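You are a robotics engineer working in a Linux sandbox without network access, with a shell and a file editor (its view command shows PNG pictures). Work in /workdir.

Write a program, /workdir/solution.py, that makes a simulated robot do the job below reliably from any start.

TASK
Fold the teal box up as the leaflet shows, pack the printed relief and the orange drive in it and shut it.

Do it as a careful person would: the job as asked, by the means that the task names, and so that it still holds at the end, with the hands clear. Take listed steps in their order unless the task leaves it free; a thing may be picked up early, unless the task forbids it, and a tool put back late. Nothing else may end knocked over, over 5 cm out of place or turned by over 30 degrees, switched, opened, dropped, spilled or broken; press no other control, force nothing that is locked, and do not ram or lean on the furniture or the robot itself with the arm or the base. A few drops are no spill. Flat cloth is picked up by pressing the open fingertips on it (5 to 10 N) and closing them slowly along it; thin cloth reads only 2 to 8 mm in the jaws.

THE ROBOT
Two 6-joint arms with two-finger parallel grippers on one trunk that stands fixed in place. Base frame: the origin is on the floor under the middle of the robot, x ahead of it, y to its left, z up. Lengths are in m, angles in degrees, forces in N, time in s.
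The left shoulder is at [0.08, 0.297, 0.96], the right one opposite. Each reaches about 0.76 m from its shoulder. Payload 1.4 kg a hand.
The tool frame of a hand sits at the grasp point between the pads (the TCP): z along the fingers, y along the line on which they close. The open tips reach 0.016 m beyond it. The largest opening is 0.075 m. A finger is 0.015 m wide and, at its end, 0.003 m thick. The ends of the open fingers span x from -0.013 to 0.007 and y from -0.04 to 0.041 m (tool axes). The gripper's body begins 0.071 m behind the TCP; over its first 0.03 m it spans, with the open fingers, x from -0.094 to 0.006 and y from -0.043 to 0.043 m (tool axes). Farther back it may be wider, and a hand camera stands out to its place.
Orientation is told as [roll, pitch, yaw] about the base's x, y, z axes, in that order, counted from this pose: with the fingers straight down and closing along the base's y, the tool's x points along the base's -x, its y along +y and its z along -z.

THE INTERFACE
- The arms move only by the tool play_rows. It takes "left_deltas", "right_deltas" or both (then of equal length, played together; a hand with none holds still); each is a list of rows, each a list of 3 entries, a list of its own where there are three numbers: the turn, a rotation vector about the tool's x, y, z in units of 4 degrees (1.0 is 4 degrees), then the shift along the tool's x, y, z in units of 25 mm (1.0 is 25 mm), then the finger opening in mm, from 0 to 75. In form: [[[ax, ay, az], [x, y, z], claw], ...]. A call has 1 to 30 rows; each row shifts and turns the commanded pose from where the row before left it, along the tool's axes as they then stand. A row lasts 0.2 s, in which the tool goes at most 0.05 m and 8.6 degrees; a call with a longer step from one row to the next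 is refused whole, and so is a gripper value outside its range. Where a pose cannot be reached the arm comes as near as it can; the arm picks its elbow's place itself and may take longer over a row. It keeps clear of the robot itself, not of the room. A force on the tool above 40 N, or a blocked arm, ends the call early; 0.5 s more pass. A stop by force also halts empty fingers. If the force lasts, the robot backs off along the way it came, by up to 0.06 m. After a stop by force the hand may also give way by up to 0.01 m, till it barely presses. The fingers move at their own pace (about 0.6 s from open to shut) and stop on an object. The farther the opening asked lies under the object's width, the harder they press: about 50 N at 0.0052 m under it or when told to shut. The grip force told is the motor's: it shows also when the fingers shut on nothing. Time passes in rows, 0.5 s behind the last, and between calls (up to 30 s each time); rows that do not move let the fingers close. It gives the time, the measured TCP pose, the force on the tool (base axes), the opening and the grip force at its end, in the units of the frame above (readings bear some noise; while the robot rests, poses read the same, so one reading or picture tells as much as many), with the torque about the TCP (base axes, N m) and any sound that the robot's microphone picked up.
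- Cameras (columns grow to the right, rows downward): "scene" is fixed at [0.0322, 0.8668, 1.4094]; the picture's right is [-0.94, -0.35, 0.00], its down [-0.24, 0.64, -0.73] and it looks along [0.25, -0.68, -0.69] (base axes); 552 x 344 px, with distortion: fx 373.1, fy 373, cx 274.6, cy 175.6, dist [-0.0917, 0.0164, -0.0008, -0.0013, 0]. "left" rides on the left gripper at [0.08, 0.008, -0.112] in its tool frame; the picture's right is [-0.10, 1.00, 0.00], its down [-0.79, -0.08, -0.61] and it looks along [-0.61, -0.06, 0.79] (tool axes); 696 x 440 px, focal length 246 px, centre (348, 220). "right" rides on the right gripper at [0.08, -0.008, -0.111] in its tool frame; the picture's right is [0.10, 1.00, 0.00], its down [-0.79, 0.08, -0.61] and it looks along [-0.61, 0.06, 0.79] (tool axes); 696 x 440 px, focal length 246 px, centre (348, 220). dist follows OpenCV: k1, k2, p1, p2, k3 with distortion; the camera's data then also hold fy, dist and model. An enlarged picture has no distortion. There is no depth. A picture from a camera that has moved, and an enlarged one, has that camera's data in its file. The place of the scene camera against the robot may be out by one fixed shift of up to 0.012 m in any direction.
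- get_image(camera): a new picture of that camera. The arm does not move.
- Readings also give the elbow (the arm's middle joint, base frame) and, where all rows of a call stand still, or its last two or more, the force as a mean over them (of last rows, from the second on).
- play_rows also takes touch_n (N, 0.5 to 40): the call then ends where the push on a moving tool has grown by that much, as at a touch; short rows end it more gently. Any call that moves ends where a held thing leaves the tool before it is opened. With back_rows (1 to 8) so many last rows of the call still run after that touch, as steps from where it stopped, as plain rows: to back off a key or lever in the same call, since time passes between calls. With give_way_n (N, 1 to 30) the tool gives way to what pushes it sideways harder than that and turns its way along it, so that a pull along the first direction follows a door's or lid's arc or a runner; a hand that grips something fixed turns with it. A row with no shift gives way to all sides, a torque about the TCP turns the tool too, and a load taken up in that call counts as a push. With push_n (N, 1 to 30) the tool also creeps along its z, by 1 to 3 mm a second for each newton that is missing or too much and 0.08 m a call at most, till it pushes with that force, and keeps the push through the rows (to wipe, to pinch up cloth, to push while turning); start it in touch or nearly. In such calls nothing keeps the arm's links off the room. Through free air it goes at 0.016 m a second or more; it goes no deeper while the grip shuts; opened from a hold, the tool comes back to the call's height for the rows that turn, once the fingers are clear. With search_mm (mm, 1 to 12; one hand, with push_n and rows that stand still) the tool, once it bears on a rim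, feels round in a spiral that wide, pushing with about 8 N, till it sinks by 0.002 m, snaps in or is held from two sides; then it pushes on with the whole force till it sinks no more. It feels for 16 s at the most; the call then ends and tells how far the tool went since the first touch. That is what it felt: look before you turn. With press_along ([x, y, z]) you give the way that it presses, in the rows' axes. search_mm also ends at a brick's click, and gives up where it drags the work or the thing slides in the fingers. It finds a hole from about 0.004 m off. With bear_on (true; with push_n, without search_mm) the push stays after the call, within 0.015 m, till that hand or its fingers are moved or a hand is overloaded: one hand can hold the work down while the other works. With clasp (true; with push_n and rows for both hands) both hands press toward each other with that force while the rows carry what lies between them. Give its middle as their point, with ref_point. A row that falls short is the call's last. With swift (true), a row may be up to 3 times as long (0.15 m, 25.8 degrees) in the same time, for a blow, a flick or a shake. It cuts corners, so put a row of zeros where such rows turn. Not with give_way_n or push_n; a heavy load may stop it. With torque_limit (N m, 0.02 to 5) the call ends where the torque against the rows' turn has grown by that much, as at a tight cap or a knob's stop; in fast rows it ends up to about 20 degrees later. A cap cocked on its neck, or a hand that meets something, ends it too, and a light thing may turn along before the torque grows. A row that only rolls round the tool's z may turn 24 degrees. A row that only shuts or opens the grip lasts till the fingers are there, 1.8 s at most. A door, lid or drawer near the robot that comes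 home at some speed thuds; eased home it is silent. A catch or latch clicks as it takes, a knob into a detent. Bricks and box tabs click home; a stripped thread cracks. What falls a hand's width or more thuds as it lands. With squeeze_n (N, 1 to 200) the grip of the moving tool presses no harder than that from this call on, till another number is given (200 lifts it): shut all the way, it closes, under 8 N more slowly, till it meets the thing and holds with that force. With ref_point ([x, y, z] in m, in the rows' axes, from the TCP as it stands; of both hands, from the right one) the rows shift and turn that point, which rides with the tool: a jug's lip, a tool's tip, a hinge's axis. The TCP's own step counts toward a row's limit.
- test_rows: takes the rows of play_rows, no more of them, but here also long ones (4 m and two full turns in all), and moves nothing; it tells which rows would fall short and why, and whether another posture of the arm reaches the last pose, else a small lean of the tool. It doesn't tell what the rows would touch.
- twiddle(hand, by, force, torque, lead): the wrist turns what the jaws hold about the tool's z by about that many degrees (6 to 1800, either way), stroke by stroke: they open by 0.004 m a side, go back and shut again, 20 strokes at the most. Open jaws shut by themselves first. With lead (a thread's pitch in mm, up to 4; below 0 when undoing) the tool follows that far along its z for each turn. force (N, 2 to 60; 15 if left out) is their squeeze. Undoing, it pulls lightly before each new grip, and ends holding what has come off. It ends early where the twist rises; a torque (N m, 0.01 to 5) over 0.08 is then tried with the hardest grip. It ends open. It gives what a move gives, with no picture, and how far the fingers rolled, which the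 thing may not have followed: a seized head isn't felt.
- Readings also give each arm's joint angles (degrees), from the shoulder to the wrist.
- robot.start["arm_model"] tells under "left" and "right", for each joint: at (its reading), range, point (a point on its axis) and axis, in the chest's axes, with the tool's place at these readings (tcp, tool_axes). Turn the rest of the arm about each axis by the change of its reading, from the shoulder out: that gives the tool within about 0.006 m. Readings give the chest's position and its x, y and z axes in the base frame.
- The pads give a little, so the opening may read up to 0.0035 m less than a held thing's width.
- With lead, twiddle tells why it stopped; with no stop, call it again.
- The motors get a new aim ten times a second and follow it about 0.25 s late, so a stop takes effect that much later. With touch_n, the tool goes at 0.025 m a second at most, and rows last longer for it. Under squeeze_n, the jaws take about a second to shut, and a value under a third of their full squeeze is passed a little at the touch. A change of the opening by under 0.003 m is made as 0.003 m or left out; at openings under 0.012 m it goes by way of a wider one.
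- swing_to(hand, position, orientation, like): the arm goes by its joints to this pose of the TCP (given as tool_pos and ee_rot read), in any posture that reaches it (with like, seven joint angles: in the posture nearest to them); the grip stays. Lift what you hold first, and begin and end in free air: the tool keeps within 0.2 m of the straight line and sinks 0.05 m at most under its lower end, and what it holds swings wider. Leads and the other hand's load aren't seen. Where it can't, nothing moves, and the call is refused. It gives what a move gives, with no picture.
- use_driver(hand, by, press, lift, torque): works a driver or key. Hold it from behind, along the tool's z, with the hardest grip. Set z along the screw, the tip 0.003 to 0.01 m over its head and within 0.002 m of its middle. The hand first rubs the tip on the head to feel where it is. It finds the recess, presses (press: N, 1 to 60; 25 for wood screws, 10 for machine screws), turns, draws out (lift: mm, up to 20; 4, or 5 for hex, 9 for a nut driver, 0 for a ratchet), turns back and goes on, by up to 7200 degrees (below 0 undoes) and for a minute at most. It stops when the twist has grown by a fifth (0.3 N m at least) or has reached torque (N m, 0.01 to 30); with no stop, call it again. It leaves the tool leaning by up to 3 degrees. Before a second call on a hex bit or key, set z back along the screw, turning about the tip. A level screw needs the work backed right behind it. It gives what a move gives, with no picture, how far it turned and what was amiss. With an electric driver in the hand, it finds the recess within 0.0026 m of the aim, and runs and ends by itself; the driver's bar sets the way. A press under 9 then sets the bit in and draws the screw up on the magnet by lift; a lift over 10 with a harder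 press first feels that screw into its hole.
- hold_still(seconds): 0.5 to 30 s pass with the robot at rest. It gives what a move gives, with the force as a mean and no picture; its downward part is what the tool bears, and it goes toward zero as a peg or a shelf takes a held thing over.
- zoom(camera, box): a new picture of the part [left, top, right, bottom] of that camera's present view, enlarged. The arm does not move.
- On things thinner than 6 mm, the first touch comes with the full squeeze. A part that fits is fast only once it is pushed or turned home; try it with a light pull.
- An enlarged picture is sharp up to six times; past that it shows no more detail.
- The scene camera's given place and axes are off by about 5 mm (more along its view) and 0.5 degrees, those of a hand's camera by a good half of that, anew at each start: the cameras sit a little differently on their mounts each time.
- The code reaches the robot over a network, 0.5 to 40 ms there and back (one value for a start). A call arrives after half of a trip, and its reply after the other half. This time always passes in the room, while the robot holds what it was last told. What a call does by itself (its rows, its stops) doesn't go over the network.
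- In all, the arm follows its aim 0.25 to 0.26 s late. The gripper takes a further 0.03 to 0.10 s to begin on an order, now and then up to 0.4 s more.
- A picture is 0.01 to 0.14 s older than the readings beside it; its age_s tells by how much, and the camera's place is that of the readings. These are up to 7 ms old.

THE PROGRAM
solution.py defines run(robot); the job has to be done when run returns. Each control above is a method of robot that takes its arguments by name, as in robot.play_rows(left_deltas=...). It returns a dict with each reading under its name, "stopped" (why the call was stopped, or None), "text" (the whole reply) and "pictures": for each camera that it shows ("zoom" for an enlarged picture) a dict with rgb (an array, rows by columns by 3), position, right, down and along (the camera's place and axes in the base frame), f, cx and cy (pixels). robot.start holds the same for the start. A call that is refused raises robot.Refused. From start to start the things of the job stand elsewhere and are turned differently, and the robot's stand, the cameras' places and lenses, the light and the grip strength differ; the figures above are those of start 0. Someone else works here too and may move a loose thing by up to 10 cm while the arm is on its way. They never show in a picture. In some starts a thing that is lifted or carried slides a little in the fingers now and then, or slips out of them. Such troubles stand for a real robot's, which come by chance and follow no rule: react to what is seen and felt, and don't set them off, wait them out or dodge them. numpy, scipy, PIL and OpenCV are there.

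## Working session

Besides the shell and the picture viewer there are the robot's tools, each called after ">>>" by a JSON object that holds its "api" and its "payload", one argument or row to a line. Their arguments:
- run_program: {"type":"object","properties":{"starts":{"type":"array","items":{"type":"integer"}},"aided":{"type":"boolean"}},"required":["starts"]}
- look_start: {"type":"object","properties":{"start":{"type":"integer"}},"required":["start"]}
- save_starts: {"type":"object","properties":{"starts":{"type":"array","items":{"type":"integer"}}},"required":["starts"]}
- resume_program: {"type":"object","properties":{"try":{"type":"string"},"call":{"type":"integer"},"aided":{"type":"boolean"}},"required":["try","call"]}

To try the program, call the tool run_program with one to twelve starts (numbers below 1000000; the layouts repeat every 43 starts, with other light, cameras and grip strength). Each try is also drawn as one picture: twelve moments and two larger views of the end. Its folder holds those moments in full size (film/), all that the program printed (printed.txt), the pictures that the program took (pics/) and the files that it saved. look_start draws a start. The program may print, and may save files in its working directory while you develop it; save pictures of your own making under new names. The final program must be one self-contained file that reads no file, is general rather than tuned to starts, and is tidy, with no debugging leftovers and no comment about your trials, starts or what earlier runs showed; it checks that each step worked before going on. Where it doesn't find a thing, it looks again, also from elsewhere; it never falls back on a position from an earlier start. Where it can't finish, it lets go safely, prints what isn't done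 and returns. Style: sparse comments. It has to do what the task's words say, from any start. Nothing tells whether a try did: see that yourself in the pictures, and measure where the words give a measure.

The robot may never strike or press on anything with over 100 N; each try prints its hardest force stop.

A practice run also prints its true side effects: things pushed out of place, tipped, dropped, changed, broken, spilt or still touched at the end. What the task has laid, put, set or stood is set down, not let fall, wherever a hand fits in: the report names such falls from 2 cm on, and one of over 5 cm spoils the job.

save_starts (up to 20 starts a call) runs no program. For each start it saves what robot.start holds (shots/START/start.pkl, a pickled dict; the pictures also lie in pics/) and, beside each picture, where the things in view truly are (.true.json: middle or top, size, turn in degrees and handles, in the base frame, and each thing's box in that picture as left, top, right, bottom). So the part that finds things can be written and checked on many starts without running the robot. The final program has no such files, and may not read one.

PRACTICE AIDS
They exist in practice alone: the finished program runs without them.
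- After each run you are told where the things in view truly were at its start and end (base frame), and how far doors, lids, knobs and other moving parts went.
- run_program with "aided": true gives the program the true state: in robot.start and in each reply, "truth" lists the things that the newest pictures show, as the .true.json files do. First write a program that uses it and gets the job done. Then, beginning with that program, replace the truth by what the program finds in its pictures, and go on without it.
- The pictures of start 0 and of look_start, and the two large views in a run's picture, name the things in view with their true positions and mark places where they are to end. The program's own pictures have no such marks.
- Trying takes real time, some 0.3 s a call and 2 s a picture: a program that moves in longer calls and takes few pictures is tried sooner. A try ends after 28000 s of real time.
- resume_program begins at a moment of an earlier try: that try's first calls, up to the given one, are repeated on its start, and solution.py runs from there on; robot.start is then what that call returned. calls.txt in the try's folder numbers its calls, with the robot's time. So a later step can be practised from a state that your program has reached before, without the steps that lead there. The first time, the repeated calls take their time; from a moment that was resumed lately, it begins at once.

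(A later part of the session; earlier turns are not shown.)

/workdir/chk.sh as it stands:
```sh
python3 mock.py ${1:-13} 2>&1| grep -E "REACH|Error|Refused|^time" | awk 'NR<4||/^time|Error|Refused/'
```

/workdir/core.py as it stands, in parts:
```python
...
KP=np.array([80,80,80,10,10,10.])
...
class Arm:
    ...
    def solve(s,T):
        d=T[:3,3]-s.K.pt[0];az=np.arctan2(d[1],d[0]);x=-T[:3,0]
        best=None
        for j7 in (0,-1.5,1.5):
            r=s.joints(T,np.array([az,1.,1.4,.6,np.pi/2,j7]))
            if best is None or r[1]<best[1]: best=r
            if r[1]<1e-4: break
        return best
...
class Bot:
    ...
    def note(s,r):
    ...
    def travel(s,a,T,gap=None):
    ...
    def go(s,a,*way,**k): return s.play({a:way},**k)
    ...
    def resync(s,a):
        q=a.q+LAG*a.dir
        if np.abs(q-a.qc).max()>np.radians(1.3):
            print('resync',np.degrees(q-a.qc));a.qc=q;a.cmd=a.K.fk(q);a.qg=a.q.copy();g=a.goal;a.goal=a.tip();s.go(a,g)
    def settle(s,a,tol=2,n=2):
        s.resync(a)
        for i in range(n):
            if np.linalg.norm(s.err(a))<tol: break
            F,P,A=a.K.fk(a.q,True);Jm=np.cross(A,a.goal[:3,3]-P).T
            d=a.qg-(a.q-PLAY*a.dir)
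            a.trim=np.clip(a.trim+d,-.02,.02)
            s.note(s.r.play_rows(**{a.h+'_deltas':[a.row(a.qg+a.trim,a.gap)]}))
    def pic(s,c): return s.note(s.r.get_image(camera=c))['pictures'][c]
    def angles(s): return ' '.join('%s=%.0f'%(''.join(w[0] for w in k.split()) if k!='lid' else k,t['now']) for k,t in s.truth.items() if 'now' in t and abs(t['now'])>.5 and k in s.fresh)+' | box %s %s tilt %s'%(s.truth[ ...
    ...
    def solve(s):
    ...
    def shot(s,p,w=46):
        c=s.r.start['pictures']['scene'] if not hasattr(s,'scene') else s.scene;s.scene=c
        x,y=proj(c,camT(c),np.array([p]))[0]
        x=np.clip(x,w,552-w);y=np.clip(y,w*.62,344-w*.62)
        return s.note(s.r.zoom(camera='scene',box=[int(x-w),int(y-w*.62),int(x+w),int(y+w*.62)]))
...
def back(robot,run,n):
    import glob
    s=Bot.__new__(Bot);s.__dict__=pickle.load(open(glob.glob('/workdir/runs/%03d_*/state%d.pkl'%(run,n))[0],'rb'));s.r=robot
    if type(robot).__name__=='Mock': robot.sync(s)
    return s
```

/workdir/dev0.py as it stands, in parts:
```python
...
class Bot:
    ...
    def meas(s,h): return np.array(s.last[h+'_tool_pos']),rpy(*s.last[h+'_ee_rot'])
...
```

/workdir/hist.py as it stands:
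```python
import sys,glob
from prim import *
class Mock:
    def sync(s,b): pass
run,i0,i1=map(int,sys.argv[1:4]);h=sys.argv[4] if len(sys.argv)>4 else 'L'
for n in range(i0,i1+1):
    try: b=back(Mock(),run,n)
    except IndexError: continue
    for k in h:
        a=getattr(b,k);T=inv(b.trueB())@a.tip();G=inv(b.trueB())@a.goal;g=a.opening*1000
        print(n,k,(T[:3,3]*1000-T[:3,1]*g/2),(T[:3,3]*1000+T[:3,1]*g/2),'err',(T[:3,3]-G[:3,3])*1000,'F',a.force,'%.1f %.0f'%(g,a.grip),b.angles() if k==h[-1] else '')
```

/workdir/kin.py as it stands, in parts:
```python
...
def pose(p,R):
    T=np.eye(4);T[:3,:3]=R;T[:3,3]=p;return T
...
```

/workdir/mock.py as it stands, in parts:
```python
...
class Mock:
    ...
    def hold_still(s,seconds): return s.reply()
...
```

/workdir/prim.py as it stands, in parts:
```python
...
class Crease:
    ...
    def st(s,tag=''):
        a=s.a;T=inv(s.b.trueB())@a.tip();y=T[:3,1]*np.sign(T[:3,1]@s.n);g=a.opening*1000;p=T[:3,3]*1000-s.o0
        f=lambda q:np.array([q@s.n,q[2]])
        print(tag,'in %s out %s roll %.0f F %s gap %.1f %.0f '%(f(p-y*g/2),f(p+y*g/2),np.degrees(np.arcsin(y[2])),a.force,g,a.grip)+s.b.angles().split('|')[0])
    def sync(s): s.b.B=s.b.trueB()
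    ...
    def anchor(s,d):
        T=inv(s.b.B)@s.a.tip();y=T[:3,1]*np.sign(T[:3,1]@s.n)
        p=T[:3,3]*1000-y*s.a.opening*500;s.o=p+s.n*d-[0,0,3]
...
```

```bash
cd /workdir
python3 hist.py 39 30 140 | awk '{ $3="";$4="";$5="";$6="";$7="";$8=""; print}' | cut -c1-170 | grep -n "rlw\|llw" | tail -50
```

```text
56:85 L       err [ 1.2 -0.5 1.1] F [-1.8 0.7 -0.4] 75.0 0 rs=6 rlw=75 | box [0.351, 0.102, 0.741] -2.0 tilt 0
57:86 L       err [ 1.2 -0.5 1.1] F [-1.8 0.7 -0.4] 75.0 0 rs=6 rlw=75 | box [0.351, 0.102, 0.741] -2.0 tilt 0
58:87 L       14. ] err [ 1.2 -1.1 1.8] F [-2.2 0.9 0.2] 75.0 0 rs=6 rlw=75 | box [0.351, 0.102, 0.741] -2.0 tilt 0
59:88 L       err [1.7 0.5 1.7] F [-0.7 -0.2 0.3] 75.0 0 rs=6 rlw=75 | box [0.351, 0.102, 0.741] -2.0 tilt 0
60:89 L       err [1.6 0.6 1.2] F [ 0. -0.6 0. ] 75.0 0 rs=6 rlw=75 | box [0.351, 0.102, 0.741] -2.0 tilt 0
61:90 L       err [1.7 0.8 2.2] F [ 2.1 -0.7 0.4] 75.0 0 rs=6 rlw=75 | box [0.351, 0.102, 0.741] -2.0 tilt 0
62:91 L       err [ 4.8 -0.9 1.8] F [-1.5 -1.2 20.5] 74.7 0 rs=6 rlw=75 | box [0.351, 0.102, 0.741] -2.0 tilt 0
63:92 L       err [ 3.3 -3.9 -1.1] F [ 2.3 1.2 12.3] 50.2 0 rs=21 rlw=75 | box [0.344, 0.102, 0.741] -3.0 tilt 0
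64:93 L       err [ 1.4 -1.2 2.2] F [-1.7 0.6 -0.2] 75.0 0 rs=21 rlw=75 | box [0.343, 0.102, 0.741] -3.0 tilt 0
65:94 L       err [ 1.4 -1.2 2.2] F [-1.7 0.6 -0.2] 75.0 0 rs=21 rlw=75 | box [0.343, 0.102, 0.741] -3.0 tilt 0
66:95 L       err [1.6 1.2 2. ] F [ 0.6 -1.2 -0.9] 75.0 0 rs=21 rlw=75 | box [0.343, 0.102, 0.741] -3.0 tilt 0
67:96 L       err [-0.2 0. 0.9] F [-0.3 0. 0.6] 75.0 0 rs=21 rlw=75 | box [0.343, 0.102, 0.741] -3.0 tilt 0
68:97 L       err [0.7 0.2 2.4] F [-1.1 0.6 1.2] 75.0 0 rs=21 rlw=75 | box [0.343, 0.102, 0.741] -3.0 tilt 0
69:98 L       err [ 1.9 -1.2 1. ] F [-0.5 1.5 19.4] 75.0 0 rs=21 rlw=75 | box [0.343, 0.102, 0.741] -3.0 tilt 0
70:99 L       err [ 4. -5.6 -1.9] F [ 3.2 0.1 12.8] 39.0 14 rs=44 rlw=75 | box [0.323, 0.103, 0.741] -4.0 tilt 0
71:100 L       err [-0.5 0.5 0.2] F [-0.8 0.6 -0.6] 75.0 0 rs=27 rlw=75 | box [0.321, 0.103, 0.741] -4.0 tilt 0
72:101 L       err [-0.5 0.5 0.2] F [-0.8 0.6 -0.6] 75.0 0 rs=27 rlw=75 | box [0.321, 0.103, 0.741] -4.0 tilt 0
73:102 L       err [-0.9 -0.4 1.8] F [ 2.5 -0.8 0.3] 75.0 0 rs=27 rlw=75 | box [0.321, 0.103, 0.741] -4.0 tilt 0
74:103 L       err [-2. -0.7 1.1] F [-0.2 -0.2 0. ] 75.0 0 rs=27 rlw=75 | box [0.321, 0.103, 0.741] -4.0 tilt 0
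75:104 L       err [ 0.2 -2.4 2.2] F [-0.3 0.1 0.5] 75.0 0 rs=27 rlw=75 | box [0.321, 0.103, 0.741] -4.0 tilt 0
76:105 L       err [-1.6 -1.6 1.3] F [-1.1 0.8 0.5] 75.0 0 rs=27 rlw=75 | box [0.321, 0.103, 0.741] -4.0 tilt 0
77:106 L       ] err [ 0.1 -2.5 1. ] F [ 1.3 -0.1 18.7] 75.0 0 rs=27 rlw=75 | box [0.321, 0.103, 0.741] -4.0 tilt 0
78:107 L       err [ 3.5 -5.9 0.4] F [ 3.2 0.5 10.8] 44.6 2 rs=62 rlw=75 | box [0.307, 0.103, 0.741] -3.0 tilt 0
79:108 L       err [0.7 1.8 3. ] F [ 0.1 0.1 -0.8] 74.7 0 rs=36 rlw=75 | box [0.301, 0.104, 0.742] -4.0 tilt 0
80:109 L       err [0.7 1.8 3. ] F [ 0.1 0.1 -0.8] 74.7 0 rs=36 rlw=75 | box [0.301, 0.104, 0.742] -4.0 tilt 0
81:110 L       err [1.5 0.3 2.2] F [-0.6 0.3 0.3] 74.7 0 rs=36 rlw=75 | box [0.301, 0.104, 0.742] -4.0 tilt 0
82:111 L       err [-0.1 -0.2 1.3] F [ 0.3 -0.6 -0.2] 74.7 0 rs=36 rlw=75 | box [0.301, 0.104, 0.742] -4.0 tilt 0
83:112 L       err [ 0.9 -0.1 1. ] F [0.8 0.3 0.3] 74.7 0 rs=36 rlw=75 | box [0.301, 0.104, 0.742] -4.0 tilt 0
84:113 L       err [ 1.3 -1. 1.3] F [ 0. -0.7 17.5] 74.7 0 rs=36 rlw=75 | box [0.301, 0.104, 0.741] -4.0 tilt 0
85:114 L       err [ 6.7 -2.8 3.2] F [ 5.1 -0.5 11.2] 41.2 1 rs=88 rlw=75 | box [0.294, 0.104, 0.741] -4.0 tilt 0
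86:115 L       err [-0.1 2.2 1.8] F [-1.4 -0.5 -0.3] 75.0 0 rs=43 rlw=75 | box [0.289, 0.104, 0.741] -4.0 tilt 0
87:116 L       err [-0.1 2.2 1.8] F [-1.4 -0.5 -0.3] 75.0 0 rs=43 rlw=75 | box [0.289, 0.104, 0.741] -4.0 tilt 0
88:117 L       err [0.5 2.2 1.4] F [ 0.7 -0.5 -0.6] 75.0 0 rs=43 rlw=75 | box [0.289, 0.104, 0.741] -4.0 tilt 0
89:118 L       err [-1.1 -0. 1.4] F [ 0. -0.3 0.2] 75.0 0 rs=43 rlw=75 | box [0.289, 0.104, 0.741] -4.0 tilt 0
90:119 L       8.8] err [-0.7 0.1 3. ] F [-0.4 0.2 0.2] 75.0 0 rs=43 rlw=75 | box [0.289, 0.104, 0.741] -4.0 tilt 0
91:120 L       err [-0. -0.5 0.9] F [ 0. -0.7 19.6] 75.0 0 rs=43 rlw=75 | box [0.289, 0.104, 0.741] -4.0 tilt 0
92:121 L       err [ 1.8 -3.5 1.6] F [ 1.2 0. 16.8] 35.5 0 rs=114 rlw=75 | box [0.29, 0.104, 0.741] -4.0 tilt 0
93:122 L       err [ 3.1 -3.3 1.3] F [ 2.3 0.1 12.5] 27.7 3 rs=126 rlw=75 | box [0.29, 0.104, 0.741] -4.0 tilt 0
94:123 L       13.1] err [-0.3 0.8 1. ] F [-1.6 0. 0.6] 75.0 0 fw=1 rs=64 rlw=75 | box [0.288, 0.104, 0.741] -4.0 tilt 0
95:124 L       13.1] err [-0.3 0.8 1. ] F [-1.6 0. 0.6] 75.0 0 fw=1 rs=64 rlw=75 | box [0.288, 0.104, 0.741] -4.0 tilt 0
96:125 L       err [2.9 0.6 3.1] F [-0.2 -0.4 0.8] 75.0 0 fw=1 rs=64 rlw=75 | box [0.288, 0.104, 0.741] -4.0 tilt 0
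97:126 L       51. ] err [ 1.3 -0.8 2.5] F [-0.2 1.2 0.7] 75.0 0 fw=1 rs=64 rlw=75 | box [0.288, 0.104, 0.741] -4.0 tilt 0
98:127 L       err [ 1.2 -0.9 2. ] F [ 0. -0.6 0.2] 75.0 0 fw=1 rs=64 rlw=75 | box [0.288, 0.104, 0.741] -4.0 tilt 0
99:128 L       err [-0.9 0.6 1.8] F [ 0.2 -1.3 -0.7] 75.0 0 fw=1 rs=64 rlw=75 | box [0.288, 0.104, 0.741] -4.0 tilt 0
100:129 L       err [ 0.1 -0.9 1.1] F [ 1. -0.2 19.9] 75.0 0 fw=1 rs=64 rlw=75 | box [0.288, 0.104, 0.741] -4.0 tilt 0
101:130 L       err [-2. -2.7 -0.7] F [ 0.5 -0.6 15.8] 31.9 2 rs=131 rlw=75 | box [0.289, 0.104, 0.741] -4.0 tilt 0
102:131 L       err [ 1.2 -2.6 1.1] F [ 1.9 0. 17.4] 31.7 2 rs=132 rlw=75 | box [0.289, 0.104, 0.741] -4.0 tilt 0
103:132 L       err [-0.4 0.8 0.7] F [-1.6 0.7 -0.2] 75.0 0 rs=71 rlw=75 | box [0.289, 0.104, 0.741] -4.0 tilt 0
104:133 L       err [-0.4 0.8 0.7] F [-1.6 0.7 -0.2] 75.0 0 rs=71 rlw=75 | box [0.289, 0.104, 0.741] -4.0 tilt 0
105:134 L       err [2.4 0.1 3.1] F [-0.5 0.1 -0.6] 75.0 0 rs=71 rlw=75 | box [0.289, 0.104, 0.741] -4.0 tilt 0
```

View /workdir/start0/pics/000_scene.png

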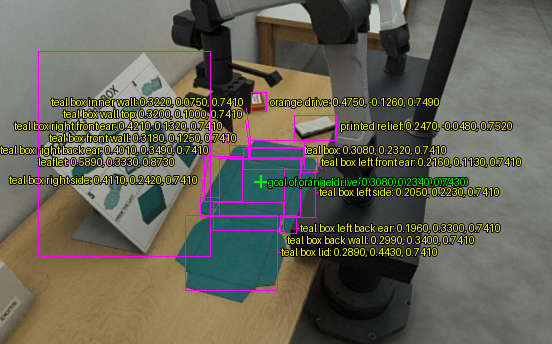

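```bash
cd /workdir && grep -n "right lid wing\|rlw" -r runs/039_start13/printed.txt | head -12 | cut -c1-150; python3 hist.py 39 50 62 | cut -c1-190
cat > solution.py <<'E'
import sys; sys.path.insert(0,'/workdir')
from prim import *
def sweep(s,end,hold,D=56,r=25):
    b,a,P,L=s.b,s.a,s.P,s.L;s.sync()
    b.go(a,P(-D,45,0,75));b.settle(a);b.go(a,P(-D,7,0,75),v=.008)
    b.go(a,P(-D,3,0,75),P(-D,3,0,75,f=18),v=.002,squeeze_n=30)
    way=[P(-D,3,ph,g,f=18) for ph,g in ((0,66),(3,60),(6,56),(10,52))]
    for th in range(110,end+1,10):
        t=np.radians(th);x,z=D+r*np.cos(t)+1.5*np.sin(t),r*np.sin(t)-1.5-1.5*np.cos(t)
        way.append(P(-D,3,min(np.degrees(np.arctan2(z,x)),(th-85)/2),np.hypot(x,z),f=20))
    b.go(a,*way);s.st('over')
    for i in range(hold): b.note(b.r.hold_still(seconds=30));s.st('held')
    b.go(a,P(-D,3,15,55,f=10),P(-D,3,7,70,f=8),P(-D,8,0,75),P(-D,45,0,75));s.st('rest')
def run(robot):
    b=back(robot,39,NN);a=b.L
    c=Crease(b,a,[77.1,220],[1,0],33.5,sx=-1)
    sweep(c,140,0);sweep(c,190,0);sweep(c,190,1);sweep(c,190,3)
E
```

```text
1:roll 60 61 in [-31.9   3.6] out [10.7 26.8] roll 29 F [ 4.2 -0.4  8.9] gap 48.5 0 rlw=5 
2:rest in [-35.4  15.9] out [39.6 16.2] roll 0 F [-3.2  1.   1.3] gap 75.0 0 rlw=5 
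3:roll 58 68 in [-27.4   3.8] out [13.3 25.8] roll 28 F [ 2.6 -0.1 10. ] gap 46.2 0 rlw=30 
4:rest in [-27.8  16.7] out [47.2 16.9] roll 0 F [-1.6 -0.2  0.5] gap 75.0 0 rlw=30 
5:roll 38 118 in [-16.2   4.1] out [24.2 27.4] roll 30 F [ 3.1 -0.6  8.4] gap 46.7 2 rlw=61 
6:rest in [-23.7  14.9] out [50.9 15.2] roll 0 F [-1.4  0.3  0. ] gap 74.7 0 rlw=37 
7:roll 40 118 in [1.5 4.6] out [26.2 18.2] roll 29 F [ 2.6 -1.6 11.8] gap 28.3 12 rlw=61 
8:over in [-0.5  3.8] out [23.6 17.6] roll 30 F [ 3.8 -1.3 13.6] gap 27.9 9 rlw=62 
9:rest in [-0.5 15.1] out [71.9 15.3] roll 0 F [-2.1  0.   0.7] gap 73.0 0 rlw=42 
10:roll 41 118 in [-37.2   2.6] out [-8.3 18.3] roll 29 F [4.2 0.5 9.5] gap 32.9 2 rlw=120 
11:over in [-35.6   2.6] out [-19.2  11.7] roll 29 F [ 4.7 -0.9  9.2] gap 18.8 0 rlw=150 
12:rest in [-32.9  15.8] out [40.1 15.8] roll -0 F [-1.   0.2  0.5] gap 73.0 0 lf=1 rlw=76 
50 L [108.4 221.4  28.4] [ 33.4 220.8  30.3] err [-2.8  1.1  1.4] F [ 2.7 -0.2 -0.1] 75.0 0 rlw=30 | box [0.378, 0.11, 0.742] -13.0 tilt 0
51 L [110.1 221.7  27.2] [ 35.1 221.2  28.4] err [-1.1  1.4 -0.2] F [-1.9 -0.9  0. ] 75.0 0 rlw=30 | box [0.378, 0.11, 0.742] -13.0 tilt 0
52 L [111.1 221.9   9.5] [ 36.1 221.5  10.4] err [-0.1  1.7  3.6] F [-1.1 -0.4  0.1] 75.0 0 rlw=30 | box [0.378, 0.11, 0.742] -13.0 tilt 0
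53 L [112.  223.5   2. ] [ 37.  223.2   2.9] err [1.1 2.4 0.1] F [ 0.6  0.  18.7] 75.0 0 rlw=29 | box [0.378, 0.109, 0.742] -13.0 tilt 0
54 L [101.3 223.8  27.4] [ 60.9 226.3   4.1] err [11.1  5.1  3.8] F [ 3.1 -0.6  8.4] 46.7 2 rlw=61 | box [0.372, 0.108, 0.742] -10.0 tilt 0
55 L [128.  218.3  15.2] [ 53.4 222.   14.9] err [-0.7  0.2  3.1] F [-1.4  0.3  0. ] 74.7 0 rlw=37 | box [0.371, 0.107, 0.742] -10.0 tilt 0
56 L [128.  218.3  15.2] [ 53.4 222.   14.9] err [-0.7  0.2  3.1] F [-1.4  0.3  0. ] 74.7 0 rlw=37 | box [0.371, 0.107, 0.742] -10.0 tilt 0
57 L [109.3 219.5  34.4] [ 34.6 219.5  35.7] err [ 0.5 -0.5  3.6] F [-1.5 -0.4  0.2] 74.7 0 rlw=37 | box [0.371, 0.107, 0.742] -10.0 tilt 0
58 L [109.3 221.6  33.8] [ 34.6 221.3  35.1] err [0.6 1.5 3. ] F [0.5 0.2 0.2] 74.7 0 rlw=37 | box [0.371, 0.107, 0.742] -10.0 tilt 0
59 L [109.1 220.5  32.5] [ 34.4 220.4  33.6] err [0.4 0.4 1.6] F [ 1.6 -0.2  0.6] 74.7 0 rlw=37 | box [0.371, 0.107, 0.742] -10.0 tilt 0
60 L [109.8 221.    7.7] [ 35.1 221.    8.9] err [1.1 1.  1.9] F [-0.2  0.   0.3] 74.7 0 rlw=37 | box [0.371, 0.107, 0.742] -10.0 tilt 0
61 L [111.6 222.7   2.5] [ 36.9 222.6   3.2] err [2.8 2.7 0.5] F [ 1.7  1.1 18.3] 74.7 0 rlw=37 | box [0.371, 0.107, 0.742] -10.0 tilt 0
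62 L [103.3 222.8  18.2] [ 78.6 225.4   4.6] err [ 3.9  5.8 -1. ] F [ 2.6 -1.6 11.8] 28.3 12 rlw=61 | box [0.358, 0.103, 0.742] -4.0 tilt 0
```

```bash
cd /workdir && cat > t1.py <<'E'
from prim import *
class Mock:
    def sync(s,b): pass
for run,ns in ((39,(53,54,61,62)),(42,range(51,58))):
  for n in ns:
    try: b=back(Mock(),run,n)
    except IndexError: continue
    a=b.L;F,P,A=a.K.fk(a.q,True);Jm=np.c_[np.cross(A,F[:3,3]-P),A]
    tau=KP*(a.qc-a.q);W=np.linalg.solve(Jm,tau)
    print(run,n,'q',np.degrees(a.q),'d',np.degrees(a.qc-a.q),'qg-q',np.degrees(a.qg-a.q),'impl',-W[:3],'read',a.force,'cmd',a.W[:3],'off',(a.cmd[:3,3]-a.meas[:3,3])*1000)
E
python3 t1.py
```

```text
39 53 q [-6.7 53.9 78.2 48.6 92.  70.6] d [ 0.   5.4  2.1 -5.3  2.5 -0.1] qg-q [ 0.  -0.3 -0.5  0.9 -0.6 -0.1] impl [-3.1 -0.4 19.2] read [ 0.6  0.  18.7] cmd [  0.   0. -18.] off [-14.4   5.6 -49.5]
39 54 q [-12.2  34.3 122.2  -3.8  81.1  67.5] d [-0.6  4.   3.4  8.9  4.3 -2.5] qg-q [-0.3 -0.4  0.1  1.9 -1.5 -0.3] impl [ 5.6 -1.5 13.8] read [ 3.1 -0.6  8.4] cmd [  0.   0. -18.] off [-77.8  -0.3 -51. ]
39 61 q [-7.5 49.7 86.2 44.7 92.2 72.6] d [-0.   5.   2.5 -5.3  2.5  0. ] qg-q [-0.  -0.4 -0.   0.7 -0.7 -0. ] impl [ 2.   0.  19.3] read [ 1.7  1.1 18.3] cmd [  0.   0. -18.] off [-15.    5.8 -45.5]
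39 62 q [-13.   31.1 129.2  -7.2  82.8  69.9] d [-0.3  3.9  2.4  9.4  3.6 -2.7] qg-q [-0.1 -0.4 -0.9  1.9 -2.2 -0.4] impl [-0.2 -2.4 13.9] read [ 2.6 -1.6 11.8] cmd [  0.   0. -18.] off [-72.7  -3.7 -44.7]
42 51 q [ 27.   54.3  77.3  48.8  90.8 -77.2] d [-0.3  6.7  3.2 -6.1 -4.9  0. ] qg-q [-0.4 -0.2 -0.5  1.2  0.1 -0. ] impl [ 0.6 -1.3 24. ] read [ 0.2 -0.9 21.6] cmd [  0.   0. -24.] off [-26.5  -0.1 -64.8]
42 52 q [ 28.   45.7  93.8  31.7  93.1 -76.1] d [ 0.1  6.3  3.9 -0.2 -5.4  1.3] qg-q [-0.1 -0.7 -0.4  0.1  0.4 -0.1] impl [ 5.  -2.1 22.9] read [ 1.1 -0.4 23.8] cmd [  0.   0. -24.] off [-54.3  10.  -60.7]
42 53 q [ 29.   39.4 107.5  14.9  95.4 -75.7] d [ 0.1  5.3  3.3  5.5 -4.8  1.8] qg-q [-0.1 -0.5 -0.7  1.   0.7 -0. ] impl [ 1.6 -0.1 18.4] read [ 1.2 -1.2 16.4] cmd [  0.   0. -24.] off [-66.5  19.6 -54.9]
42 54 q [ 29.6  37.1 113.9   6.1  96.4 -75.2] d [ 0.2  4.3  3.4  7.1 -4.   1.7] qg-q [ 0.  -0.9 -0.4  0.7  1.2 -0.3] impl [ 4.8 -1.6 14.8] read [ 1.5 -1.3 16.8] cmd [  0.   0. -24.] off [-67.5  23.  -51.1]
42 55 q [ 30.2  35.8 118.6  -1.2  97.7 -75.1] d [ 0.2  3.6  3.6  8.2 -3.9  1.7] qg-q [-0.  -1.1  0.   0.7  1.1 -0.4] impl [ 7.7 -3.6 12.1] read [ 3.5 -0.8 11.1] cmd [  0.   0. -24.] off [-69.1  25.9 -50.4]
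42 56 q [ 26.5  53.2  75.2  51.5  91.4 -77.4] d [-0.1  0.8 -0.6  0.1 -0.5 -0. ] qg-q [ 0.2  0.4 -0.3 -0.2 -0.2  0.3] impl [-10.    4.8   1.1] read [-2.1 -0.5  0.2] cmd [0. 0. 0.] off [ 0.5 -1.3 -3.8]
42 57 q [ 27.4  48.7  80.4  51.6  91.2 -77.7] d [ 0.4 -0.2  0.8 -0.9 -0.5  0.1] qg-q [ 0.1  0.2  0.4 -0.6 -0.3  0.3] impl [ 8.3 -3.   1.2] read [ 1.4 -0.2 -0.2] cmd [0. 0. 0.] off [-2.3 -3.6 -2.3]
```

```bash
cd /workdir && python3 hist.py 39 74 82 | cut -c1-190
```

```text
74 L [117.2 217.3  15.8] [ 44.2 218.2  15.8] err [ 1.2 -1.1  3.8] F [-1.   0.2  0.5] 73.0 0 lf=1 rlw=76 | box [0.351, 0.102, 0.742] -2.0 tilt 0
75 L [119.1 217.7  75.7] [ 46.1 218.7  74.9] err [ 3.2 -0.7  3.3] F [-0.5  0.  -0.2] 73.0 0 lf=1 rlw=76 | box [0.351, 0.102, 0.742] -2.0 tilt 0
76 L [56.1 84.9 75.6] [ 79.9 154.   75.7] err [-26.6  80.8   5.7] F [ 2.4 -0.6 -0.5] 73.0 0 lf=1 rlw=76 | box [0.351, 0.102, 0.742] -2.0 tilt 0
77 L [59.6 37.4 73.6] [132.5  36.2  74.2] err [ 1.4 -1.8  3.9] F [ 1.2 -0.4  0.2] 73.0 0 rlw=76 | box [0.351, 0.102, 0.742] -2.0 tilt 0
78 L [59.6 37.4 73.6] [132.5  36.2  74.2] err [ 1.4 -1.8  3.9] F [ 1.2 -0.4  0.2] 73.0 0 rlw=76 | box [0.351, 0.102, 0.742] -2.0 tilt 0
79 L [54.8 39.3 13.9] [127.7  39.1  10.1] err [ 0.5 -0.8  2. ] F [-2.2  0.6  0.1] 73.0 0 rlw=76 | box [0.351, 0.102, 0.742] -2.0 tilt 0
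80 L [56.1 39.9 13.7] [129.   40.2   9.9] err [1.8 0.  1.8] F [-0.1  0.7  0.1] 73.0 0 rlw=76 | box [0.351, 0.102, 0.742] -2.0 tilt 0
81 L [54.7 40.9 11. ] [127.6  41.1   7.1] err [ 0.4  1.  -0.9] F [-1.5  0.8  0.5] 73.0 0 rlw=76 | box [0.351, 0.102, 0.742] -2.0 tilt 0
82 L [54.1 41.   8.2] [126.9  41.1   3.8] err [-0.2  1.   1.1] F [-1.9  0.6 -0.2] 73.0 0 rlw=76 | box [0.351, 0.102, 0.742] -2.0 tilt 0
```

```bash
cd /workdir && sed -i 's/back(robot,39,NN)/back(robot,39,75)/' solution.py && sh chk.sh
```

```text
time 40.60000000000004
```

>>> {"api": "resume_program", "payload": {
  "try": "runs/039_start13",
  "call": 75,
  "aided": true
}}

```text
start 13: the program ran to its end; ended at 271 s after 30 calls; force stops 0; side effects: none; picture: runs/043_start13/film.png
truly, at the start (base frame, m): teal box middle [0.419, 0.055, 0.741], turned -10.0 degrees; printed relief middle [0.403, -0.168, 0.752], turned 171.0 degrees; teal box inside top [0.419, 0.056, 0.743], turned -10.0 degrees; orange drive middle [0.538, -0.239, 0.749], turned 114.0 degrees; teal box left side middle [0.317, 0.073, 0.741], turned to 0.0 degrees (shut 90.0, open 0.0); teal box left back ear middle [0.337, 0.179, 0.741], turned to 0.0 degrees (shut 90.0, open 0.0); teal box left front ear middle [0.298, -0.035, 0.741], turned to -0.0 degrees (shut 90.0, open 0.0); teal box back wall middle [0.438, 0.161, 0.741], turned to -0.0 degrees (shut 90.0, open 0.0); teal box front wall middle [0.399, -0.052, 0.741], turned to -0.0 degrees (shut 90.0, open 0.0); teal box wall top middle [0.395, -0.076, 0.741], turned to 0.0 degrees (shut 90.0, open 0.0); teal box inner wall middle [0.39, -0.1, 0.741], turned to 0.0 degrees (shut 90.0, open 0.0); teal box right side middle [0.52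, 0.036, 0.741], turned to 0.0 degrees (shut 90.0, open 0.0); teal box left lid wing middle [0.365, 0.282, 0.741], turned to 0.0 degrees (shut 90.0, open 0.0); teal box right back ear middle [0.539, 0.142, 0.741], turned to 0.0 degrees (shut 90.0, open 0.0); teal box lid middle [0.457, 0.262, 0.741], turned to 0.0 degrees (shut 90.0, open 0.0); teal box right front ear middle [0.5, -0.072, 0.741], turned to -0.0 degrees (shut 90.0, open 0.0)
truly, at the end (base frame, m): teal box middle [0.362, 0.099, 0.742], turned -5.0 degrees; printed relief middle [0.403, -0.168, 0.752], turned 171.0 degrees; teal box inside top [0.362, 0.101, 0.743], turned -5.0 degrees; orange drive middle [0.538, -0.239, 0.749], turned 114.0 degrees; teal box right lid wing middle [0.454, 0.306, 0.758], turned to 103.6 degrees (shut 90.0, open 0.0); teal box lid middle [0.381, 0.309, 0.741], turned to 0.0 degrees (shut 90.0, open 0.0); teal box lid flap middle [0.389, 0.407, 0.742], turned to 0.6 degrees (shut 90.0, open 0.0); teal box back wall middle [0.371, 0.207, 0.742], turned to -0.0 degrees (shut 90.0, open 0.0); teal box right back ear middle [0.474, 0.197, 0.742], turned to 0.1 degrees (shut 90.0, open 0.0); teal box left lid wing middle [0.288, 0.321, 0.742], turned to 0.4 degrees (shut 90.0, open 0.0); teal box left back ear middle [0.269, 0.215, 0.742], turned to 0.1 degrees (shut 90.0, open 0.0); teal box right side middle [0.464, 0.09, 0.742], turned to 0.1 degrees (shut 90.0, open 0.0); teal box left side middle [0.259, 0.108, 0.742], turned to 0.1 degrees (shut 90.0, open 0.0); teal box front wall middle [0.352, -0.009, 0.742], turned to 0.0 degrees (shut 90.0, open 0.0); teal box right front ear middle [0.454, -0.02, 0.742], turned to 0.0 degrees (shut 90.0, open 0.0); teal box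 inner wall middle [0.347, -0.058, 0.742], turned to -0.0 degrees (shut 90.0, open 0.0)
truly, parts that move: teal box left side turns from 90 (shut) to 0 (open) degrees: 0 at the start, 0 to 0.2 on the way, 0.1 at the end; teal box left back ear turns from 90 (shut) to 0 (open) degrees: 0 at the start, 0 to 0.2 on the way, 0.1 at the end; teal box left front ear turns from 90 (shut) to 0 (open) degrees: -0 at the start, -0 to -0 on the way, 0 at the end; teal box back wall turns from 90 (shut) to 0 (open) degrees: -0 at the start, -0.4 to -0 on the way, -0 at the end; teal box front wall turns from 90 (shut) to 0 (open) degrees: -0 at the start, -0 to 0.1 on the way, 0 at the end; teal box wall top turns from 90 (shut) to 0 (open) degrees: 0 at the start, 0 to 0 on the way, 0 at the end; teal box inner wall turns from 90 (shut) to 0 (open) degrees: 0 at the start, 0 to 0 on the way, -0 at the end; teal box right side turns from 90 (shut) to 0 (open) degrees: 0 at the start, 0 to 0.1 on the way, 0.1 at the end
over in [-53.9   2.3] out [-16.1  18.1] roll 23 F [ 1.7  0.2 19.1] gap 41.0 0 lf=1 rlw=137 
rest in [-53.4  47.8] out [21.6 48.3] roll 0 F [ 0.5 -0.3 -1.3] gap 75.0 0 lf=1 rlw=76 
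over in [-50.3   9.7] out [-20.3   6.2] roll -7 F [-3.3  1.1 21.9] gap 30.2 0 lf=1 rlw=172 
rest in [-60.8  48. ] out [13.9 48.6] roll 0 F [-0.4 -0.8  0.7] gap 74.7 0 lf=1 rlw=92 
over in [-51.3   9.9] out [-21.7   6.2] roll -7 F [-3.8  0.9 21.6] gap 29.8 0 lf=1 rlw=172 
held in [-50.8  10. ] out [-21.2   6.4] roll -7 F [-2.6  1.3 22.7] gap 29.8 0 lf=1 rlw=172 
rest in [-61.5  48.2] out [11.3 49. ] roll 1 F [ 0.3 -0.1 -1.3] gap 72.8 0 lf=1 rlw=104 
over in [-53.7   9.7] out [-23.3   6.1] roll -7 F [-4.   1.7 22. ] gap 30.6 0 lf=1 rlw=172 
held in [-53.4   9.7] out [-23.    6.1] roll -7 F [-3.4  1.9 23.3] gap 30.6 0 lf=1 rlw=172 
held in [-53.8   9.8] out [-23.4   6.2] roll -7 F [-2.5  0.  22.4] gap 30.6 0 lf=1 rlw=172 
held in [-53.5   9.8] out [-23.1   6.2] roll -7 F [-2.4  0.5 22.2] gap 30.6 0 lf=1 rlw=172 
rest in [-62.   46.4] out [12.7 46.6] roll 0 F [ 0.4  0.5 -0.5] gap 74.7 0 lf=1 rlw=104
```

```bash
cd /workdir
cat > solution.py <<'E'
import sys; sys.path.insert(0,'/workdir')
from prim import *
def stroke(s,th,N=22,top=28,tight=3.5,hold=5,end=140):
    b,a,P,L=s.b,s.a,s.P,s.L;t0=np.radians(th);h=L*np.sin(t0)-3;d=min(69-L*np.cos(t0),44)
    s.sync();o=s.o.copy()
    b.go(a,P(-d,h+15,-1,75));b.settle(a);b.go(a,P(-d,7,-1,75),v=.008)
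    g=d+L*np.cos(t0)+1.5*np.sin(t0)
    b.go(a,P(-d,3,-1,75),P(-d,3,-1,75,f=5),P(-d,3,-1,75,f=N),*[P(-d,3,-1,g,g-8,f=N)]*4,v=.002,squeeze_n=5)
    g0=a.opening*1000;s.st('sq');d2=d+g0-g
    s.anchor(d)
    hh=L*np.sin(t0)+1.5-1.5*np.cos(t0)-3+g0*np.sin(np.radians(1))
    def model(ph):
        p=np.radians(ph);k=d2*np.sin(p)+hh+1.5*np.cos(p)
        k=min(k,L*.9);return d2*np.cos(p)+np.sqrt(L*L-k*k)+1.5*np.sin(t0),ph+np.degrees(np.arcsin(k/L))
    for part in ([2,6,10,14],[17,20,23,26,top,top]):
        way=[]
        for ph in part:
            g,t=model(ph);c=g-1-(tight-1)*ph/top
            way.append(P(-d,3,ph,c,c,f=N))
        b.go(a,*way,squeeze_n=14);s.st('roll %.0f %.0f'%(c,t))
    if t-top>55:
        p=np.radians(top);T=np.radians(end);last=(d2*np.sin(T)+1.5)/np.sin(T-p)-2
        b.go(a,*[P(-d,3,top,x,f=N) for x in np.linspace(c,last,7)],squeeze_n=20);s.st('over')
    b.note(b.r.hold_still(seconds=hold))
    g=a.opening*1000
    b.go(a,P(-d,3,top,min(g+10,75),min(g+20,75),f=12),P(-d,3,top,min(g+20,75),min(g+35,75),f=10),P(-d,3,top-4,65,70,f=8),P(-d,3,top/2,75,f=6),P(-d,4,7,75,f=2),P(-d,12,0,75))
    s.st('rest');s.o=o;print(b.angles().split('|')[1])
def run(robot):
    b=back(robot,40,48);a=b.L
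    c=Crease(b,a,[81.5,50],[1,0],41.8,sx=1)
    for i in range(3):
        th=b.truth['right side']['now']
        if th<68: stroke(c,th)
E
sh chk.sh
```

```text
time 32.699999999999946
```

>>> {"api": "resume_program", "payload": {
  "try": "runs/040_start13",
  "call": 48,
  "aided": true
}}

```text
start 13: the program ran to its end; ended at 116 s after 26 calls; force stops 0; side effects: none; picture: runs/044_start13/film.png
truly, at the start (base frame, m): teal box middle [0.419, 0.055, 0.741], turned -10.0 degrees; printed relief middle [0.403, -0.168, 0.752], turned 171.0 degrees; teal box inside top [0.419, 0.056, 0.743], turned -10.0 degrees; orange drive middle [0.538, -0.239, 0.749], turned 114.0 degrees; teal box left side middle [0.317, 0.073, 0.741], turned to 0.0 degrees (shut 90.0, open 0.0); teal box left back ear middle [0.337, 0.179, 0.741], turned to 0.0 degrees (shut 90.0, open 0.0); teal box left front ear middle [0.298, -0.035, 0.741], turned to -0.0 degrees (shut 90.0, open 0.0); teal box back wall middle [0.438, 0.161, 0.741], turned to -0.0 degrees (shut 90.0, open 0.0); teal box front wall middle [0.399, -0.052, 0.741], turned to -0.0 degrees (shut 90.0, open 0.0); teal box wall top middle [0.395, -0.076, 0.741], turned to 0.0 degrees (shut 90.0, open 0.0); teal box inner wall middle [0.39, -0.1, 0.741], turned to 0.0 degrees (shut 90.0, open 0.0); teal box right side middle [0.52, 0.036, 0.741], turned to 0.0 degrees (shut 90.0, open 0.0); teal box left lid wing middle [0.365, 0.282, 0.741], turned to 0.0 degrees (shut 90.0, open 0.0); teal box right back ear middle [0.539, 0.142, 0.741], turned to 0.0 degrees (shut 90.0, open 0.0); teal box lid middle [0.457, 0.262, 0.741], turned to 0.0 degrees (shut 90.0, open 0.0); teal box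 right front ear middle [0.5, -0.072, 0.741], turned to -0.0 degrees (shut 90.0, open 0.0)
truly, at the end (base frame, m): teal box middle [0.369, 0.11, 0.741], turned -14.0 degrees; printed relief middle [0.403, -0.168, 0.752], turned 171.0 degrees; teal box inside top [0.369, 0.111, 0.743], turned -14.0 degrees; orange drive middle [0.538, -0.239, 0.749], turned 114.0 degrees; teal box right back ear middle [0.48, 0.192, 0.762], turned to 0.3 degrees (shut 90.0, open 0.0); teal box right side middle [0.453, 0.088, 0.762], turned to 74.3 degrees (shut 90.0, open 0.0); teal box back wall middle [0.395, 0.215, 0.742], turned to 0.1 degrees (shut 90.0, open 0.0); teal box right lid wing middle [0.512, 0.294, 0.742], turned to 0.0 degrees (shut 90.0, open 0.0); teal box right front ear middle [0.426, -0.019, 0.762], turned to -0.2 degrees (shut 90.0, open 0.0); teal box lid middle [0.421, 0.314, 0.742], turned to -0.1 degrees (shut 90.0, open 0.0); teal box front wall middle [0.342, 0.005, 0.742], turned to 0.5 degrees (shut 90.0, open 0.0); teal box left back ear middle [0.295, 0.239, 0.742], turned to 0.3 degrees (shut 90.0, open 0.0); teal box left side middle [0.269, 0.135, 0.742], turned to 0.4 degrees (shut 90.0, open 0.0); teal box wall top middle [0.336, -0.019, 0.742], turned to -0.0 degrees (shut 90.0, open 0.0); teal box inner wall middle [0.33, -0.043, 0.742], turned to -0.0 degrees (shut 90.0, open 0.0); teal box left lid wing middle [0.331, 0.34, 0.742], turned to 0.0 degrees (shut 90.0, open 0.0)
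truly, parts that move: teal box left side turns from 90 (shut) to 0 (open) degrees: 0 at the start, 0 to 0.4 on the way, 0.4 at the end; teal box left back ear turns from 90 (shut) to 0 (open) degrees: 0 at the start, 0 to 0.3 on the way, 0.3 at the end; teal box left front ear turns from 90 (shut) to 0 (open) degrees: -0 at the start, -0 to -0 on the way, -0 at the end; teal box back wall turns from 90 (shut) to 0 (open) degrees: -0 at the start, -0 to 0.4 on the way, 0.1 at the end; teal box front wall turns from 90 (shut) to 0 (open) degrees: -0 at the start, -0 to 0.8 on the way, 0.5 at the end; teal box wall top turns from 90 (shut) to 0 (open) degrees: 0 at the start, 0 to 0 on the way, -0 at the end; teal box inner wall turns from 90 (shut) to 0 (open) degrees: 0 at the start, 0 to 0 on the way, -0 at the end; teal box right side turns from 90 (shut) to 0 (open) degrees: 0 at the start, 0 to 129.2 on the way, 74.3 at the end
sq in [-24.4   4.3] out [42.1  4.1] roll -0 F [-0.1  1.1 18.5] gap 66.5 10 fw=1 rs=18 
roll 61 39 in [-24.7   3.6] out [36.1 18.6] roll 14 F [ 0.6 -1.5 23. ] gap 62.7 8 fw=1 rs=41 
roll 54 62 in [-20.6   4.1] out [28.5 30.6] roll 28 F [ 2.3 -0.9 12.5] gap 55.7 0 rs=59 
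rest in [-23.8  16. ] out [51.2 16. ] roll 0 F [-1.6  1.   0.5] gap 75.0 0 rs=31 
 box [0.377, 0.108, 0.741] -14.0 tilt 0
sq in [-25.2   4. ] out [37.3  4.1] roll 0 F [-2.6  0.9 20.7] gap 62.5 4 fw=1 rs=34 
roll 55 56 in [-26.    3.6] out [28.3 17.1] roll 14 F [ 2.7 -1.2 19.2] gap 56.0 0 fw=1 rs=59 
roll 45 81 in [-17.3   4.4] out [22.  25.8] roll 28 F [ 1.6 -0.8 12.9] gap 44.8 0 fw=1 rs=76 
rest in [-20.7  17.6] out [54.2 17.7] roll 0 F [-2.5  1.   0.1] gap 75.0 0 fw=1 rs=43 
 box [0.371, 0.109, 0.741] -14.0 tilt 0
sq in [-35.4   4.2] out [31.3  3.5] roll -1 F [ 0.3 -1.1 20.9] gap 66.7 3 fw=1 rs=46 
roll 53 76 in [-35.9   3.5] out [15.1 16.2] roll 14 F [ 2.1 -1.2 20.6] gap 52.6 0 fw=1 rs=81 
roll 47 92 in [-35.1   4. ] out [ 5.8 25.5] roll 28 F [ 1.7 -0.9 15.7] gap 46.2 0 fw=1 rs=99 
over in [-29.3   4.9] out [-8.3 16.7] roll 29 F [ 3.  -0.8 11.4] gap 24.1 5 rs=128 
rest in [-31.8  15.7] out [43.2 15.9] roll 0 F [-2.1  0.8  0.6] gap 75.0 0 rs=74 
 box [0.369, 0.11, 0.741] -14.0 tilt 0
```

```bash
cd /workdir
cat > p2.py <<'E'
from prim import *
def stroke(s,th,N=22,top=28,tight=3.5,hold=4,end=135):
    b,a,P,L=s.b,s.a,s.P,s.L;t0=np.radians(th);h=L*np.sin(t0)-3;d=min(69-L*np.cos(t0),44)
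    s.sync();o=s.o.copy()
    b.go(a,P(-d,h+15,-1,75));b.settle(a);b.go(a,P(-d,7,-1,75),v=.008)
    g=d+L*np.cos(t0)+1.5*np.sin(t0)
    b.go(a,P(-d,3,-1,75),P(-d,3,-1,75,f=5),P(-d,3,-1,75,f=N),*[P(-d,3,-1,g,g-8,f=N)]*4,v=.002,squeeze_n=5)
    g0=a.opening*1000;s.st('sq');d2=d+g0-g
    s.anchor(d)
    hh=L*np.sin(t0)+1.5-1.5*np.cos(t0)-3+g0*np.sin(np.radians(1))
    def model(ph):
        p=np.radians(ph);k=d2*np.sin(p)+hh+1.5*np.cos(p)
        k=min(k,L*.9);return d2*np.cos(p)+np.sqrt(L*L-k*k)+1.5*np.sin(t0),ph+np.degrees(np.arcsin(k/L))
    way=[]
    for ph in [2,6,10,14,17,20,23,26,top,top]:
        g,t=model(ph);c=g-1-(tight-1)*ph/top
        way.append(P(-d,3,ph,c,c,f=N))
    b.go(a,*way,squeeze_n=14);s.st('roll %.0f %.0f'%(c,t))
    if t-top>55:
        p=np.radians(top);T=np.radians(end);last=(d2*np.sin(T)+1.5)/np.sin(T-p)-2
        b.go(a,*[P(-d,3,top,x,f=N) for x in np.linspace(c,last,7)],squeeze_n=20);s.st('over')
    b.note(b.r.hold_still(seconds=hold))
    g=a.opening*1000
    b.go(a,P(-d,3,top,min(g+10,75),min(g+20,75),f=12),P(-d,3,top,min(g+20,75),min(g+35,75),f=10),P(-d,3,top-4,65,70,f=8),P(-d,3,top/2,75,f=6),P(-d,4,7,75,f=2),P(-d,12,0,75))
    s.st('rest');s.o=o;print(b.angles().split('|')[1])
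def sweep(s,th,end,hold=6):
    b,a,P,L=s.b,s.a,s.P,s.L;s.sync();r=L*.7;e=L*np.cos(np.radians(th))+1.5;D=min(68-e,56)
    b.go(a,P(-D,L+10,0,75));b.settle(a);b.go(a,P(-D,7,0,75),v=.008)
    b.go(a,P(-D,3,0,75),P(-D,3,0,75,f=18),v=.002,squeeze_n=30)
    way=[P(-D,3,0,g,f=18) for g in np.arange(D+e,D+3,-5)]
    for th in np.linspace(95,end,int((end-95)/7)+2):
        t=np.radians(th);x,z=D+r*np.cos(t)+1.5*np.sin(t),r*np.sin(t)-1.5-1.5*np.cos(t)
        ph=min(np.degrees(np.arctan2(z,x)),(th-90)*.7,28);p=np.radians(ph)
        g=(D*np.sin(t)+1.5+1.5*np.cos(t))/np.sin(t-p) if ph<np.degrees(np.arctan2(z,x)) else np.hypot(x,z)
        way.append(P(-D,3,ph,g,f=18))
    b.go(a,*way);s.st('over')
    b.note(b.r.hold_still(seconds=hold))
    b.go(a,P(-D,3,ph*.7,g+15,f=10),P(-D,3,ph*.3,70,f=8),P(-D,8,0,75),P(-D,L+10,0,75));s.st('rest')
def fold(s,name,end,upto=50):
    b,a=s.b,s.a;b.go(a,a.goal@pose([0,0,-.05],np.eye(3)));b.travel(a,s.P(-30,70,0,75));b.resync(a)
    for i in range(7):
        b.pic(a.h);th=b.truth.get(name,{}).get('now',0)
        if th>upto: break
        if th<7: s.stroke(th)
        else: stroke(s,th)
    if end: sweep(s,th,end)
E
cat > solution.py <<'E'
import sys; sys.path.insert(0,'/workdir')
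from p2 import *
def run(robot):
    b=back(robot,44,74);a=b.L
    c=Crease(b,a,[81.5,50],[1,0],41.8,sx=1);sweep(c,74,152)
    c=Crease(b,a,[-81.5,50],[-1,0],41.8,sx=-1);fold(c,'left side',152)
    b.go(a,a.goal@pose([0,0,-.06],np.eye(3)));b.pic('left');b.shot(b.B[:3,3],80)
E
ls runs/044_start13 | sort -V | tail -3; sh chk.sh
```

```text
state72.pkl
state73.pkl
state74.pkl
time 99.50000000000063
```

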